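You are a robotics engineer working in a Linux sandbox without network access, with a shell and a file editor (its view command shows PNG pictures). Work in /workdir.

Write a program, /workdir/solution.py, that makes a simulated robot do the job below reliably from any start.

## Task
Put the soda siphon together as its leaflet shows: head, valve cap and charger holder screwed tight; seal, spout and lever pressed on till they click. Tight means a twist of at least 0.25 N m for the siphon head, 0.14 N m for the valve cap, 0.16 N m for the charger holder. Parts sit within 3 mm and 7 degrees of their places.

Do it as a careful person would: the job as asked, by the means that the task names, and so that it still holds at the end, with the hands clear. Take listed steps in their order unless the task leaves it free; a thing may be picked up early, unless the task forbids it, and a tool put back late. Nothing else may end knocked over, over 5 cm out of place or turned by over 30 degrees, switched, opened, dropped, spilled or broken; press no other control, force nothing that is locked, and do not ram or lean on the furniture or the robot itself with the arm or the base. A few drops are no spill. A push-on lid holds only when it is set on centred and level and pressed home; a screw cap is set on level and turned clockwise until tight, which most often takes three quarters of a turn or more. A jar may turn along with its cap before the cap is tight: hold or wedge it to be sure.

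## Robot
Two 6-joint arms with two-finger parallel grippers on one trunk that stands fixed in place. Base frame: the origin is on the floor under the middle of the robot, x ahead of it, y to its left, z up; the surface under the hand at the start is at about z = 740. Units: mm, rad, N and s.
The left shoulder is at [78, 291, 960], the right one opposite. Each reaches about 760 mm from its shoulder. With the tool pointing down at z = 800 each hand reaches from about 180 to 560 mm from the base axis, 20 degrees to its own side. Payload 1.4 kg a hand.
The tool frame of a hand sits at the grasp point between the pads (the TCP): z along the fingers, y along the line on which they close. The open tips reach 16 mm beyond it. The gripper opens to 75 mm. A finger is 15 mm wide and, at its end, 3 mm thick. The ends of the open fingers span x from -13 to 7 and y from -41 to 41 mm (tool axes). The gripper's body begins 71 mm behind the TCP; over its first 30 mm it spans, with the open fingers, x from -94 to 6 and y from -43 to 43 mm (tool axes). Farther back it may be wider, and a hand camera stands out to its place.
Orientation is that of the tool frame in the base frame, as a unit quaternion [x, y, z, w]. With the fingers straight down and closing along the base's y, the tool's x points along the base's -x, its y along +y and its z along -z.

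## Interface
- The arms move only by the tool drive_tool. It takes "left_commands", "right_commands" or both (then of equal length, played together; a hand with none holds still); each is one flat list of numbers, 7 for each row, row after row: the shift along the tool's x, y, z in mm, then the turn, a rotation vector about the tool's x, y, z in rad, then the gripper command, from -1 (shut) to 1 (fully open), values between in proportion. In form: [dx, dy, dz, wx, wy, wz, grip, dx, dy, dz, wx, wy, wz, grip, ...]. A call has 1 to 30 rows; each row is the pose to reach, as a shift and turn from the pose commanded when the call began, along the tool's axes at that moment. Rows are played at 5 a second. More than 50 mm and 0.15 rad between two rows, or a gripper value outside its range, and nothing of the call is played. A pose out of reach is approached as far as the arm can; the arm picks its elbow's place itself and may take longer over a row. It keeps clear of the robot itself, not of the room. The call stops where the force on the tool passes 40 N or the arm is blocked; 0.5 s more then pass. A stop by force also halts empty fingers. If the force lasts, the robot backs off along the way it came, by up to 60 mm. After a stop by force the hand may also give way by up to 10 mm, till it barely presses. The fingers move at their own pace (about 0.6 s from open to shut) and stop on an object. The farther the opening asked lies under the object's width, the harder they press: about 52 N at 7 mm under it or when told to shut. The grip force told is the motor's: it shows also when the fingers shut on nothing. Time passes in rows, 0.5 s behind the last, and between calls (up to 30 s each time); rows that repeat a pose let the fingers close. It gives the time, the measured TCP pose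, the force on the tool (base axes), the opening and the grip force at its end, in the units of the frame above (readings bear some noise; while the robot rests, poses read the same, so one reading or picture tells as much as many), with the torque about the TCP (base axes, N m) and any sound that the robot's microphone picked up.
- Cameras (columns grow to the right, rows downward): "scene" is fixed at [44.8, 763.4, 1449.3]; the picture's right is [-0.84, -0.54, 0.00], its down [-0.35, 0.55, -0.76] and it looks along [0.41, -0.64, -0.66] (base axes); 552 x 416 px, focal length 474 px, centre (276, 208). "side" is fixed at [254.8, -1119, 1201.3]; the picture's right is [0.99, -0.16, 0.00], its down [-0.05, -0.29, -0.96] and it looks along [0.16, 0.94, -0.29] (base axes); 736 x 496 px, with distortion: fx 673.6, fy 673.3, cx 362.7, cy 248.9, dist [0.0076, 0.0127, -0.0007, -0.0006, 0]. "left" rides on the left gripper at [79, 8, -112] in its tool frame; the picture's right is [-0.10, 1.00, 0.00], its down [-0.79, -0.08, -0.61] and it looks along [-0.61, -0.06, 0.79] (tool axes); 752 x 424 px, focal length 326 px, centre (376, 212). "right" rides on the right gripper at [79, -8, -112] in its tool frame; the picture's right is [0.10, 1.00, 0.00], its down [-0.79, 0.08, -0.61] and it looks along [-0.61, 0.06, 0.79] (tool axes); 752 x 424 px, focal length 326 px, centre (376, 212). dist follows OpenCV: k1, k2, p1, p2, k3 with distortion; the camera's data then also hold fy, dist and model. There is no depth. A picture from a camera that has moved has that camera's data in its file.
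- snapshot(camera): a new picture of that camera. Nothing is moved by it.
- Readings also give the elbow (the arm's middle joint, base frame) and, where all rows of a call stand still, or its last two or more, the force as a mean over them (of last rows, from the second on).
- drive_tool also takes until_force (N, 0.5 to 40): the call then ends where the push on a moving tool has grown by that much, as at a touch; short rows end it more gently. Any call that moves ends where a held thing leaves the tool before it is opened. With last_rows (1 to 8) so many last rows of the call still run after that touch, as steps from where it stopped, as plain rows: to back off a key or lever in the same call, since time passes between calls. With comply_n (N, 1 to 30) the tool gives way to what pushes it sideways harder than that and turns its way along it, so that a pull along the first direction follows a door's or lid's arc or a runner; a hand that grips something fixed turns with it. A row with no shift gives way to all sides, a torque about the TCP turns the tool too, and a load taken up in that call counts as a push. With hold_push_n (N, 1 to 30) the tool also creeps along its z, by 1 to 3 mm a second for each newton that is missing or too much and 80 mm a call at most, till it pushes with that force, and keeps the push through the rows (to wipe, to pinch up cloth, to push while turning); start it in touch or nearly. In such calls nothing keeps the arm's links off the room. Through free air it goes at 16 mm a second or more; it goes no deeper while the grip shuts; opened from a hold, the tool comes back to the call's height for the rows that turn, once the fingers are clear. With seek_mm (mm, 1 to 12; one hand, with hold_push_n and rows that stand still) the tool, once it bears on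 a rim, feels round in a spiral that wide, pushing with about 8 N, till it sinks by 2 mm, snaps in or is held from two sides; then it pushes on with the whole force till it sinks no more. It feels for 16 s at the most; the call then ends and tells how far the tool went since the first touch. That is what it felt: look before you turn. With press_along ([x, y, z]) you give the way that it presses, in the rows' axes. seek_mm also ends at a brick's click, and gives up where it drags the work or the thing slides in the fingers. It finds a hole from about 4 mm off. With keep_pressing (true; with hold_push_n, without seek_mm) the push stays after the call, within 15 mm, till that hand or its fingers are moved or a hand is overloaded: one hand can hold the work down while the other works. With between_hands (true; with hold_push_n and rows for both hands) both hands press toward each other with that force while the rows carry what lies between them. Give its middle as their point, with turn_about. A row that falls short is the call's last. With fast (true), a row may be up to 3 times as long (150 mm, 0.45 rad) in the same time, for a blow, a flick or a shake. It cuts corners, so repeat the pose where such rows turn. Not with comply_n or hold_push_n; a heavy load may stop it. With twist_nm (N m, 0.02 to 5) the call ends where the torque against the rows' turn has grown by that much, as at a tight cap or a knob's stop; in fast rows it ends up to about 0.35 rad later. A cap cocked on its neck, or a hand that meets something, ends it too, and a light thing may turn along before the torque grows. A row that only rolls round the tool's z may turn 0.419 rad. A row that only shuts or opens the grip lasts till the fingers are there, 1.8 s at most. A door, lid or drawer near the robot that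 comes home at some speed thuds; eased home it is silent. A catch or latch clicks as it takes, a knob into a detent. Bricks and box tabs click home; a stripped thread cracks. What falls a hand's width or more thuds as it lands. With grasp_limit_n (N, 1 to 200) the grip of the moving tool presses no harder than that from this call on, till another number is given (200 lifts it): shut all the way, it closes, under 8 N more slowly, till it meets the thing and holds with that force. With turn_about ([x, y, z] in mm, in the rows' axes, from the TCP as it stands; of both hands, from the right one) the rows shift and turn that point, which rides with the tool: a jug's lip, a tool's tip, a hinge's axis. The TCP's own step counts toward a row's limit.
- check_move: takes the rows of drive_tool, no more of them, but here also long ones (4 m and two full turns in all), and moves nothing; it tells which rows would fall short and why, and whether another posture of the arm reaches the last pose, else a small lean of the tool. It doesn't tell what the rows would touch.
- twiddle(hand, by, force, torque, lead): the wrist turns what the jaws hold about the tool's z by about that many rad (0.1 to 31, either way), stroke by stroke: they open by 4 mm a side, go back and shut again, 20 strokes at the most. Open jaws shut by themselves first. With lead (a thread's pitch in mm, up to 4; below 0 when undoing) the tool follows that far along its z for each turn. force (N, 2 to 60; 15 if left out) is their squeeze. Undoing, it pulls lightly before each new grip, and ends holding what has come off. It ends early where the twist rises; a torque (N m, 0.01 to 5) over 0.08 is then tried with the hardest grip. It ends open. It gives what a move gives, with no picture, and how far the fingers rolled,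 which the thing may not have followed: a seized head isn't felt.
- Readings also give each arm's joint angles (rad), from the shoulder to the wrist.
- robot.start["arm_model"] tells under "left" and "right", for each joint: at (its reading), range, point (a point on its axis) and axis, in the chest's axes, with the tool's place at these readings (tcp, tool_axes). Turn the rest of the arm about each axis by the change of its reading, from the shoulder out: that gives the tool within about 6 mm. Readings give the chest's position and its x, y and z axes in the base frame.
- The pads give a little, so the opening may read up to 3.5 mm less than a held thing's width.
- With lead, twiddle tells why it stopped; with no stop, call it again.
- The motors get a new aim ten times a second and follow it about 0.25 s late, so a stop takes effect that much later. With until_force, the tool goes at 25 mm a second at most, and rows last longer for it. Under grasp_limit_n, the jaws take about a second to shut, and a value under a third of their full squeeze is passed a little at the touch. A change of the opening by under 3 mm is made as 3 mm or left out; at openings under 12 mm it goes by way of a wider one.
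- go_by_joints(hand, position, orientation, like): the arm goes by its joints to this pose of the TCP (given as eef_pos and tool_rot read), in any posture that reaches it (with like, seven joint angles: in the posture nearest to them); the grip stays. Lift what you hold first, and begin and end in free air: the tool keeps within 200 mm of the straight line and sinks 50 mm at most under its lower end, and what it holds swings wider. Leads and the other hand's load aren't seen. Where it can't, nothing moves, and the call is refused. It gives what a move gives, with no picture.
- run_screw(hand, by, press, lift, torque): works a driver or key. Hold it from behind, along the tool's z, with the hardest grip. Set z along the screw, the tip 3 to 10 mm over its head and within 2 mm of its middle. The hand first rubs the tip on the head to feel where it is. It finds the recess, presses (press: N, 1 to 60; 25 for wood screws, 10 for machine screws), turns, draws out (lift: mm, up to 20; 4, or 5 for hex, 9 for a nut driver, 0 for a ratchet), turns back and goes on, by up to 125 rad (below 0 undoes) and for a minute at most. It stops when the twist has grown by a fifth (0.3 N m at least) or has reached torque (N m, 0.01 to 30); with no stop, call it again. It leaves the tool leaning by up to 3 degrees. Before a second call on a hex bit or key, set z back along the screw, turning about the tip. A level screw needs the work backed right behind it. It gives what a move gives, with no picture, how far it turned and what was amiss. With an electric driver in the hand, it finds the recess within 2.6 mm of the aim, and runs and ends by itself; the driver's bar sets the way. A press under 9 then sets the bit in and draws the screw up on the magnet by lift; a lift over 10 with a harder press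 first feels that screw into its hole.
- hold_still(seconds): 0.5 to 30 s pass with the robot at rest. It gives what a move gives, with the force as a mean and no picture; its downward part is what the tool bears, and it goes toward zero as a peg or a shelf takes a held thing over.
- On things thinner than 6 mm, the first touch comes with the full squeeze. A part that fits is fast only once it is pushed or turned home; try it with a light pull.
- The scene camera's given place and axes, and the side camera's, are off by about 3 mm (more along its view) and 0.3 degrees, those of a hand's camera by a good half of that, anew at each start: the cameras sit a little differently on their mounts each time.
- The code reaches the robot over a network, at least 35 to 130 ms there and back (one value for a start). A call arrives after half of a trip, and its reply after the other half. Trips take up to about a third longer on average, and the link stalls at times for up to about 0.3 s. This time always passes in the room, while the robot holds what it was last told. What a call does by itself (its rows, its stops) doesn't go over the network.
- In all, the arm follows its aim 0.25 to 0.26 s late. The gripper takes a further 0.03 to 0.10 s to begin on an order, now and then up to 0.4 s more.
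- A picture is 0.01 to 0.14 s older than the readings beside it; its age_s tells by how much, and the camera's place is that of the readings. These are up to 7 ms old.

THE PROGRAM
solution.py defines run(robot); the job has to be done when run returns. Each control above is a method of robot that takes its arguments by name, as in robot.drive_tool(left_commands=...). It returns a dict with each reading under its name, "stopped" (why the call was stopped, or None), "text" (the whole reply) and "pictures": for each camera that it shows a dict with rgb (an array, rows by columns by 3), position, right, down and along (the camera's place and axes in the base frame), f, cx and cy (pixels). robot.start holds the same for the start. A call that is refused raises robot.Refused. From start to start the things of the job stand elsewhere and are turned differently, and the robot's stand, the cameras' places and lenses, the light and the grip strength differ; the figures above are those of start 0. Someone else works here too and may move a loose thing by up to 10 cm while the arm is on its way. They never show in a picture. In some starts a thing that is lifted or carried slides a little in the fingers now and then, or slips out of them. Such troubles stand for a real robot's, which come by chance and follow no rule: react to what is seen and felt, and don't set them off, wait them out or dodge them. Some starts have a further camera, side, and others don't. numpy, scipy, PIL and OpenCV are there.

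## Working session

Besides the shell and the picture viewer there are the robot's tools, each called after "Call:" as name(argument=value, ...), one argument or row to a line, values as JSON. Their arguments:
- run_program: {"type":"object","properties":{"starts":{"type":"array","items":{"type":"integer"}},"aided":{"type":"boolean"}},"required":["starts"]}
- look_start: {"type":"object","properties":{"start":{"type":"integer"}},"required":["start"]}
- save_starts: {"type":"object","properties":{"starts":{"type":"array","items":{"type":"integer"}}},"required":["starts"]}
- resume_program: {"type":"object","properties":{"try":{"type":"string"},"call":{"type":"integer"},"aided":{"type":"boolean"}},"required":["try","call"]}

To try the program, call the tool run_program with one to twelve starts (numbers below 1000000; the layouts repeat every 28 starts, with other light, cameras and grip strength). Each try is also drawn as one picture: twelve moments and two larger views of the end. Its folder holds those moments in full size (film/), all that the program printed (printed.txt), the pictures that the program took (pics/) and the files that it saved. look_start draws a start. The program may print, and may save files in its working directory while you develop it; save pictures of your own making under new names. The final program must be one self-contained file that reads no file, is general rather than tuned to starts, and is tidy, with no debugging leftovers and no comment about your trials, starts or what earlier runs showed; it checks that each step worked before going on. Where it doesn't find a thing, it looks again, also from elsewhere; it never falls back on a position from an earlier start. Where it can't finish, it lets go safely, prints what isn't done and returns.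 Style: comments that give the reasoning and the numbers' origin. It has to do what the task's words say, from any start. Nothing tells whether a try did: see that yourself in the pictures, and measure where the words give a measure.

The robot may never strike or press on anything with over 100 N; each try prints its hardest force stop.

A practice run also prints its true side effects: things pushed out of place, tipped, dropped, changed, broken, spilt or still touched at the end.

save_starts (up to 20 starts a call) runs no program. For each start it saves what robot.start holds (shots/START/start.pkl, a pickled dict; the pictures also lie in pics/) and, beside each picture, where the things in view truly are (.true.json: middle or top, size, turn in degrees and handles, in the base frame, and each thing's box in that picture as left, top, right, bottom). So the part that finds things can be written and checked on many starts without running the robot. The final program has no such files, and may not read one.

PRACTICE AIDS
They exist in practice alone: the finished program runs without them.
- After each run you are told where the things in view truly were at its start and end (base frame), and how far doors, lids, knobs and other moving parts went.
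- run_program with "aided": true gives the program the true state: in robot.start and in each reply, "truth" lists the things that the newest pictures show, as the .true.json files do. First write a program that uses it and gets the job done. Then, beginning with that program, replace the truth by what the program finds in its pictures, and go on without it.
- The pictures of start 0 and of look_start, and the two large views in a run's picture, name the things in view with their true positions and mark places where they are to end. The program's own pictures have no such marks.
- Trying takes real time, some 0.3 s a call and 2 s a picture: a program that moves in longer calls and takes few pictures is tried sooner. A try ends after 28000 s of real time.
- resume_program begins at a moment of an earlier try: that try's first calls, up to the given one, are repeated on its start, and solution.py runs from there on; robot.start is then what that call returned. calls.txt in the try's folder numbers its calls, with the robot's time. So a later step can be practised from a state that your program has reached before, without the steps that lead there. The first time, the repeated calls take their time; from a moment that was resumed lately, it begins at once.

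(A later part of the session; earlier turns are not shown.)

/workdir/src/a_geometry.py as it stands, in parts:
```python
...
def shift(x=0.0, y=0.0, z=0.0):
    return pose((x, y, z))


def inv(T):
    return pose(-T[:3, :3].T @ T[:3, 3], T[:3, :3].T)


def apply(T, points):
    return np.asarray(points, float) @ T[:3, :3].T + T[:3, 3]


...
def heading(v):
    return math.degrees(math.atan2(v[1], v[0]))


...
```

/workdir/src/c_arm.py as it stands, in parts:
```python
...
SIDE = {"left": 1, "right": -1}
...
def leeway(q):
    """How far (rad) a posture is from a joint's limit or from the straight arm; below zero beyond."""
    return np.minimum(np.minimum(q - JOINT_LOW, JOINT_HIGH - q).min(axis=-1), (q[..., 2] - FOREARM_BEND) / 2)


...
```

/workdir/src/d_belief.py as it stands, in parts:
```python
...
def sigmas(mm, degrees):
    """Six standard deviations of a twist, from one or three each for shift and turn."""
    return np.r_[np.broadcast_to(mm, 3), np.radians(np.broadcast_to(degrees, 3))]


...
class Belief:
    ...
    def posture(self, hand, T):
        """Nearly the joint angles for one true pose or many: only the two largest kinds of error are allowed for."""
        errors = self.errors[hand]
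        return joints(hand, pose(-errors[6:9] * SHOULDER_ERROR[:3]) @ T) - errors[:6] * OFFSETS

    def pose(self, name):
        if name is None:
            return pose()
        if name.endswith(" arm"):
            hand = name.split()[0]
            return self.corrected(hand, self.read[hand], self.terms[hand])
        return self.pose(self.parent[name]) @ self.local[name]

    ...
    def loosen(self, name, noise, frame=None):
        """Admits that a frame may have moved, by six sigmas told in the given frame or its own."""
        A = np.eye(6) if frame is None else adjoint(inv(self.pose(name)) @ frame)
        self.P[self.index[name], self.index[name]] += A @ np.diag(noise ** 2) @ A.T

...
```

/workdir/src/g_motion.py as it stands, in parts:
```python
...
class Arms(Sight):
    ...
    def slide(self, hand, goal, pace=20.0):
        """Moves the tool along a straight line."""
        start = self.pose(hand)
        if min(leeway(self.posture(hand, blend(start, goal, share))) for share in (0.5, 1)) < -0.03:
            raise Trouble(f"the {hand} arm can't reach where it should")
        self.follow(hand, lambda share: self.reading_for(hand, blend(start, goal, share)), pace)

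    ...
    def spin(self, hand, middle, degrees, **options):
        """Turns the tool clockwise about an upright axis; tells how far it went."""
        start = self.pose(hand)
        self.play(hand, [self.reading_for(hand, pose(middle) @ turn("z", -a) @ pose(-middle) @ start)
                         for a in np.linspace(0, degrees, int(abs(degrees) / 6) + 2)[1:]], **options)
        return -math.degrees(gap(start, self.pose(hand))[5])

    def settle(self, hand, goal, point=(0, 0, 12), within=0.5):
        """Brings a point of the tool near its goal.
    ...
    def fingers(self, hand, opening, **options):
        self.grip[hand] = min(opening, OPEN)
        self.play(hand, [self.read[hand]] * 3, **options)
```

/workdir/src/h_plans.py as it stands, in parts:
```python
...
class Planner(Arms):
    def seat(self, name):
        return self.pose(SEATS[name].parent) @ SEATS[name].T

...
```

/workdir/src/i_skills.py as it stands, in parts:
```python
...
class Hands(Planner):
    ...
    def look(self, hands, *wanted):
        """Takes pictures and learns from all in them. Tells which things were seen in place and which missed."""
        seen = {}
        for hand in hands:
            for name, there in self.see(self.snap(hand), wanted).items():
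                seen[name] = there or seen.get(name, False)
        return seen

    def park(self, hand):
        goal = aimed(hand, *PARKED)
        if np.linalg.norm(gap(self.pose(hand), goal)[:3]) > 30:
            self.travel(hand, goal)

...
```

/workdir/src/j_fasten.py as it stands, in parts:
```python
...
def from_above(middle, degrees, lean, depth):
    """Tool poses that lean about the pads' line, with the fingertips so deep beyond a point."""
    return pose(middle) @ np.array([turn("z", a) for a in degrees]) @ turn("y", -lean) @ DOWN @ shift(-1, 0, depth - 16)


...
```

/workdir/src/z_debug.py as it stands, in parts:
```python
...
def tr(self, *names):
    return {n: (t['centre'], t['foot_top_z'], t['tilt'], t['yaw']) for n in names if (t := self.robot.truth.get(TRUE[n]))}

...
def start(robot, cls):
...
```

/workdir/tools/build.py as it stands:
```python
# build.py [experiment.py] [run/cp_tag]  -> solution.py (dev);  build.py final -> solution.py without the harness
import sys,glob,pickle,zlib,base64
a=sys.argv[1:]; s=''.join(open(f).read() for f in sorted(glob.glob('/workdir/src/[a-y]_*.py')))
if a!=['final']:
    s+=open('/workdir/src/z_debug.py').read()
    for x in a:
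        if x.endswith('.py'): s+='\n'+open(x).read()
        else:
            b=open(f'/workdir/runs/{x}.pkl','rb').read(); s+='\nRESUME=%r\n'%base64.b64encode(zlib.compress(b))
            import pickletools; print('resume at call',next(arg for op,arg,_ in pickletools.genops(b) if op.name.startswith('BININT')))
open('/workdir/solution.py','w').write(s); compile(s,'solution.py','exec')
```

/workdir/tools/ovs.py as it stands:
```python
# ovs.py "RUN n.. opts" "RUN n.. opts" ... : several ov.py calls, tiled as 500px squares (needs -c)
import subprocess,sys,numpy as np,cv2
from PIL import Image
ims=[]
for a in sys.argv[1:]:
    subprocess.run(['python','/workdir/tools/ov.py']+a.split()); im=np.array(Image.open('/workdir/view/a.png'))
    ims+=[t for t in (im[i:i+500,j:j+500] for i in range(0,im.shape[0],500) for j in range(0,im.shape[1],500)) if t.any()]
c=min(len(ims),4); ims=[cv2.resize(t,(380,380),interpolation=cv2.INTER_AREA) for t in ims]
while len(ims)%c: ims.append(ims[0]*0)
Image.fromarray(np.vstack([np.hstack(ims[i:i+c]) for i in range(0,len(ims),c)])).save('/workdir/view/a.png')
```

View /workdir/view/a.png

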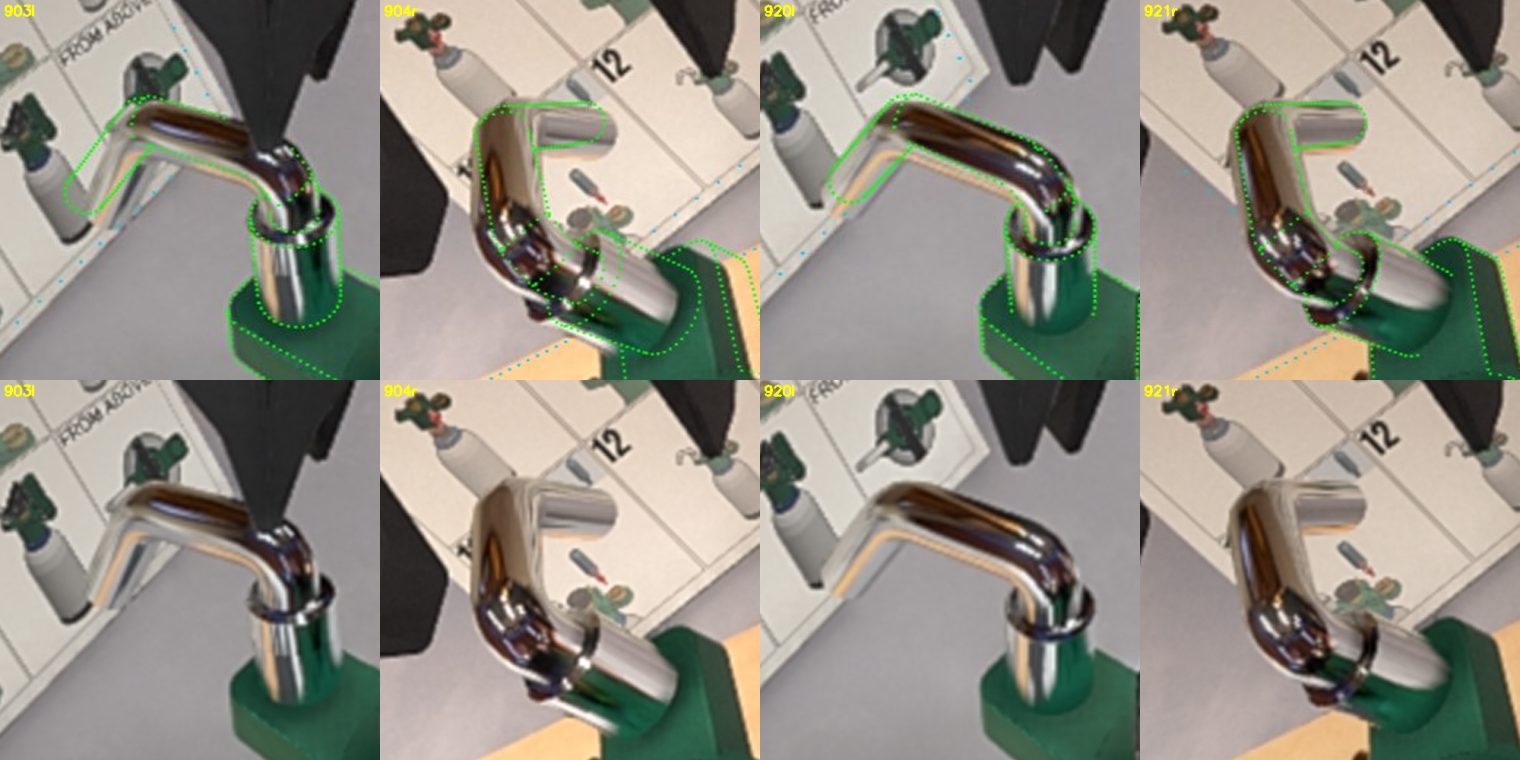

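```bash
cd /workdir
cat > tools/e2.py <<'E'
@brief
def run(robot):
    self=start(robot,Fastener); h='left'
    self.loosen('spout',sigmas((0,0,2),(2,2,8))); self.look(SIDE,'spout'); D=inv(self.seat('spout'))@self.pose('spout'); print('spout',D[:3,3],heading(D[:3,0]),tr(self,'spout'))
    self.park('right')
    mid=apply(self.pose('spout'),(0,0,14)); a=heading(self.pose('spout')[:3,0])
    T=from_above(mid,[a],15,6)[0]; print(leeway(self.posture(h,T)))
    self.grip[h]=30; self.slide(h,shift(z=12)@self.pose(h)); self.slide(h,shift(z=35)@T); self.look([h],'spout'); self.slide(h,T,6); self.settle(h,T)
    self.fingers(h,0,grasp_limit_n=200)
    for i in range(6):
        self.spin(h,mid,3); self.look([h],'spout'); print(self.last[h+'_ft_torque'],self.last.get('heard'),tr(self,'spout','head'))
    self.fingers(h,30); self.slide(h,shift(z=35)@T);self.look([h],'spout'); print(tr(self,'spout','head'))
E
python tools/build.py tools/e2.py 032_start2805/cp_seal
```

```text
resume at call 921
```

Call:
resume_program(
  try="032_start2805",
  call=921,
  aided=true,
)

```text
start 2805: the program ran to its end; ended at 1582 s after 26 calls; force stops 0; side effects: none; picture: runs/033_start2805/film.png
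truly, at the start (base frame, mm): siphon bottle middle [497.0, 18.0, 832.0], turned -52.0 degrees; neck collar middle [287.0, -110.0, 744.0], turned -72.0 degrees; level sleeve middle [522.0, 326.0, 769.0], turned 156.0 degrees; riser tube middle [277.0, 89.0, 750.0], turned 174.0 degrees; neck gasket middle [445.0, 253.0, 743.0], turned 34.0 degrees; valve piston middle [598.0, -449.0, 758.0], turned -7.0 degrees; valve spring middle [519.0, -445.0, 746.0], turned -22.0 degrees; gas charger middle [331.0, 226.0, 772.0], turned 172.0 degrees; siphon head middle [621.0, -276.0, 771.0], turned 83.0 degrees; valve cap middle [361.0, -357.0, 747.0], turned -2.0 degrees; inlet seal middle [352.0, -35.0, 745.0], turned -65.0 degrees; charger holder middle [438.0, -355.0, 756.0], turned 125.0 degrees; siphon spout middle [371.0, -265.0, 747.0], turned -71.0 degrees; siphon lever middle [288.0, -244.0, 749.0], turned 108.0 degrees; draining block middle [522.0, 221.0, 759.0], turned -96.0 degrees; walnut fudge bar middle [426.0, 560.0, 748.0], turned 4.0 degrees
truly, at the end (base frame, mm): siphon bottle middle [385.0, 70.0, 832.0], turned -105.0 degrees; neck collar middle [385.0, 70.0, 902.0], turned 27.0 degrees; valve piston middle [385.0, 70.0, 969.0], turned 91.0 degrees; gas charger middle [331.0, 226.0, 772.0], turned 172.0 degrees; siphon head middle [374.0, 63.0, 942.0], turned 171.0 degrees; valve cap middle [385.0, 70.0, 971.0], turned 68.0 degrees; inlet seal middle [352.0, -35.0, 745.0], turned -65.0 degrees; charger holder middle [438.0, -355.0, 756.0], turned 125.0 degrees; siphon spout middle [444.0, 65.0, 970.0], turned -177.0 degrees; siphon lever middle [288.0, -244.0, 749.0], turned 108.0 degrees; draining block middle [522.0, 221.0, 759.0], turned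 -96.0 degrees; leaflet middle [715.0, 62.0, 873.0], turned -80.0 degrees
spout [-0.02 -0.13 -0.45] 12.873679949271294 {'spout': ([445.0, 69.0, 970.0], [951.0, 988.0], 0, -168.0)}
0.21733078577959297
[0.06, -0.07, 0.07] None {'spout': ([444.0, 69.0, 970.0], [951.0, 988.0], 0, -170.0), 'head': ([376.0, 57.0, 942.0], [911.0, 973.0], 0, 178.0)}
[0.02, -0.04, 0.15] None {'spout': ([444.0, 67.0, 970.0], [951.0, 988.0], 0, -173.0), 'head': ([374.0, 59.0, 942.0], [911.0, 973.0], 0, 176.0)}
[0.08, 0.0, 0.2] None {'spout': ([444.0, 66.0, 970.0], [951.0, 988.0], 0, -175.0), 'head': ([374.0, 61.0, 942.0], [911.0, 973.0], 0, 173.0)}
[-0.07, -0.04, 0.11] None {'spout': ([444.0, 66.0, 970.0], [951.0, 988.0], 0, -177.0), 'head': ([374.0, 63.0, 942.0], [911.0, 973.0], 0, 171.0)}
[0.04, 0.0, 0.19] None {'spout': ([444.0, 65.0, 970.0], [951.0, 988.0], 0, -177.0), 'head': ([374.0, 63.0, 942.0], [911.0, 973.0], 0, 171.0)}
[0.03, 0.04, 0.19] None {'spout': ([444.0, 65.0, 970.0], [951.0, 988.0], 0, -177.0), 'head': ([374.0, 63.0, 942.0], [911.0, 973.0], 0, 171.0)}
{'spout': ([444.0, 65.0, 970.0], [951.0, 988.0], 0, -177.0), 'head': ([374.0, 63.0, 942.0], [911.0, 973.0], 0, 171.0)}
```

```bash
cd /workdir
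grep -n -B3 -A14 'stopped in row' runs/029*/log.txt | sed -E 's/ +/ /g; s/ drive//' | cut -c1-200 | tail -32; rm -f view/a.png; python tools/ovs.py "030 934 939 -c seal:45" "030 934 939 -c seal:45 -r"
```

```text
135- #817 1371.8 l n2 [-0.21 0.09 -0.37 0. 0. 0. 0.23] -> [386.2, 63.9, 982.3] F [0.7, -0.3, -1.3] M [-0.05, 0.01, -0.02] w 46.4 0.0 
136- #818 1373.2 l n3 [ 0. 0. 0. 0. 0. 0. -1.] {'grasp_limit_n': 200} -> [386.7, 64.1, 983.3] F [2.8, -2.6, 1.1] M [0.01, 0.04, 0.12] w 29.2 49.8 
137- #819 1375.2 l n7 [ 2.89 0.02 9.57 0. 0. 0. -1. ] -> [386.8, 64.6, 981.4] F [0.6, -1.3, 15.5] M [0.16, 0.1, 0.16] w 29.2 48.8 
138: #820 1376.8 l n21 [-0.09 1.17 0.15 0.56 0.06 2.01 -1. ] {'twist_nm': 0.15} -> [386.4, 64.5, 982.7] F [-0.6, -0.2, 3.0] M [0.16, -0.04, -0.06] w 29.2 49.1 ['stopped in row 4 (left hand): the torqu
139- #821 1379.1 l n9 [ 4.42 0.14 14.33 0. 0. 0. -1. ] -> [386.0, 65.0, 978.9] F [-1.8, 0.9, 24.0] M [0.29, 0.11, 0.19] w 29.2 48.7 
140- #822 1379.9 l n1 [-0. 0.01 0.02 0.01 0. 0.02 -1. ] -> [386.1, 65.5, 978.6] F [-2.1, -0.2, 24.0] M [0.34, 0.15, 0.31] w 29.2 48.5 
141- #823 1380.7 l n1 [ 0.02 -0.04 -0.01 -0.01 -0. -0.02 -1. ] -> [385.7, 65.3, 978.3] F [-2.5, 0.8, 23.8] M [0.39, 0.17, 0.18] w 29.1 48.3 
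142- #824 1382.7 l n7 [ -4.69 -0.36 -14.24 0. 0. 0. -1. ] -> [388.2, 63.4, 982.5] F [-4.1, 3.4, 0.7] M [-0.08, -0.21, 0.04] w 28.9 48.2 
143- #825 1384.0 l n3 [0. 0. 0. 0. 0. 0. 0.23] -> [387.5, 63.5, 982.1] F [-2.5, 3.1, -1.1] M [-0.01, -0.06, 0.02] w 46.0 0.0 
144- #826 look l seen HEAD blo CAP 
145- #827 1386.4 l n3 [ -0.42 0.46 -19.93 0. -0. 0. 0.23] -> [382.2, 63.7, 999.8] F [-1.6, 2.5, -3.3] M [-0.01, -0.05, -0.04] w 46.0 0.0 
146- #828 look l seen HEAD blo CAP 
147-CHECKPOINT spout 828
148- #829 1390.1 l n5 [-20.99 -24.38 -68.33 0.1 -0.08 -0.03 0.23] -> [384.2, 40.2, 1071.7] F [2.6, -2.0, 2.6] M [0.03, -0.01, 0.0] w 46.0 0.1 
149- #830 1394.9 l n21 [ 8.54 405.99 -5.65 -0.25 0.12 -0.34 0.23] -> [302.4, 435.6, 1028.7] F [2.5, 1.5, 2.8] M [-0.03, 0.03, 0.06] w 46.0 0.1 
150- #831 1398.1 r n13 [ 71.03 163.82 218.04 -0.13 0.21 -0.81 1. ] -> [383.9, -283.6, 801.8] F [-0.8, -1.0, 1.9] M [-0.03, 0.04, -0.02] w 75.0 0.2 
151- #832 1399.1 r n2 [-2.04 -0.58 0.7 0. -0. -0. 1. ] -> [386.5, -283.9, 801.1] F [-3.3, 0.0, 1.5] M [-0.03, -0.01, -0.02] w 75.0 0.0 
152- #833 look r seen blo hol sea SPOUT 
```

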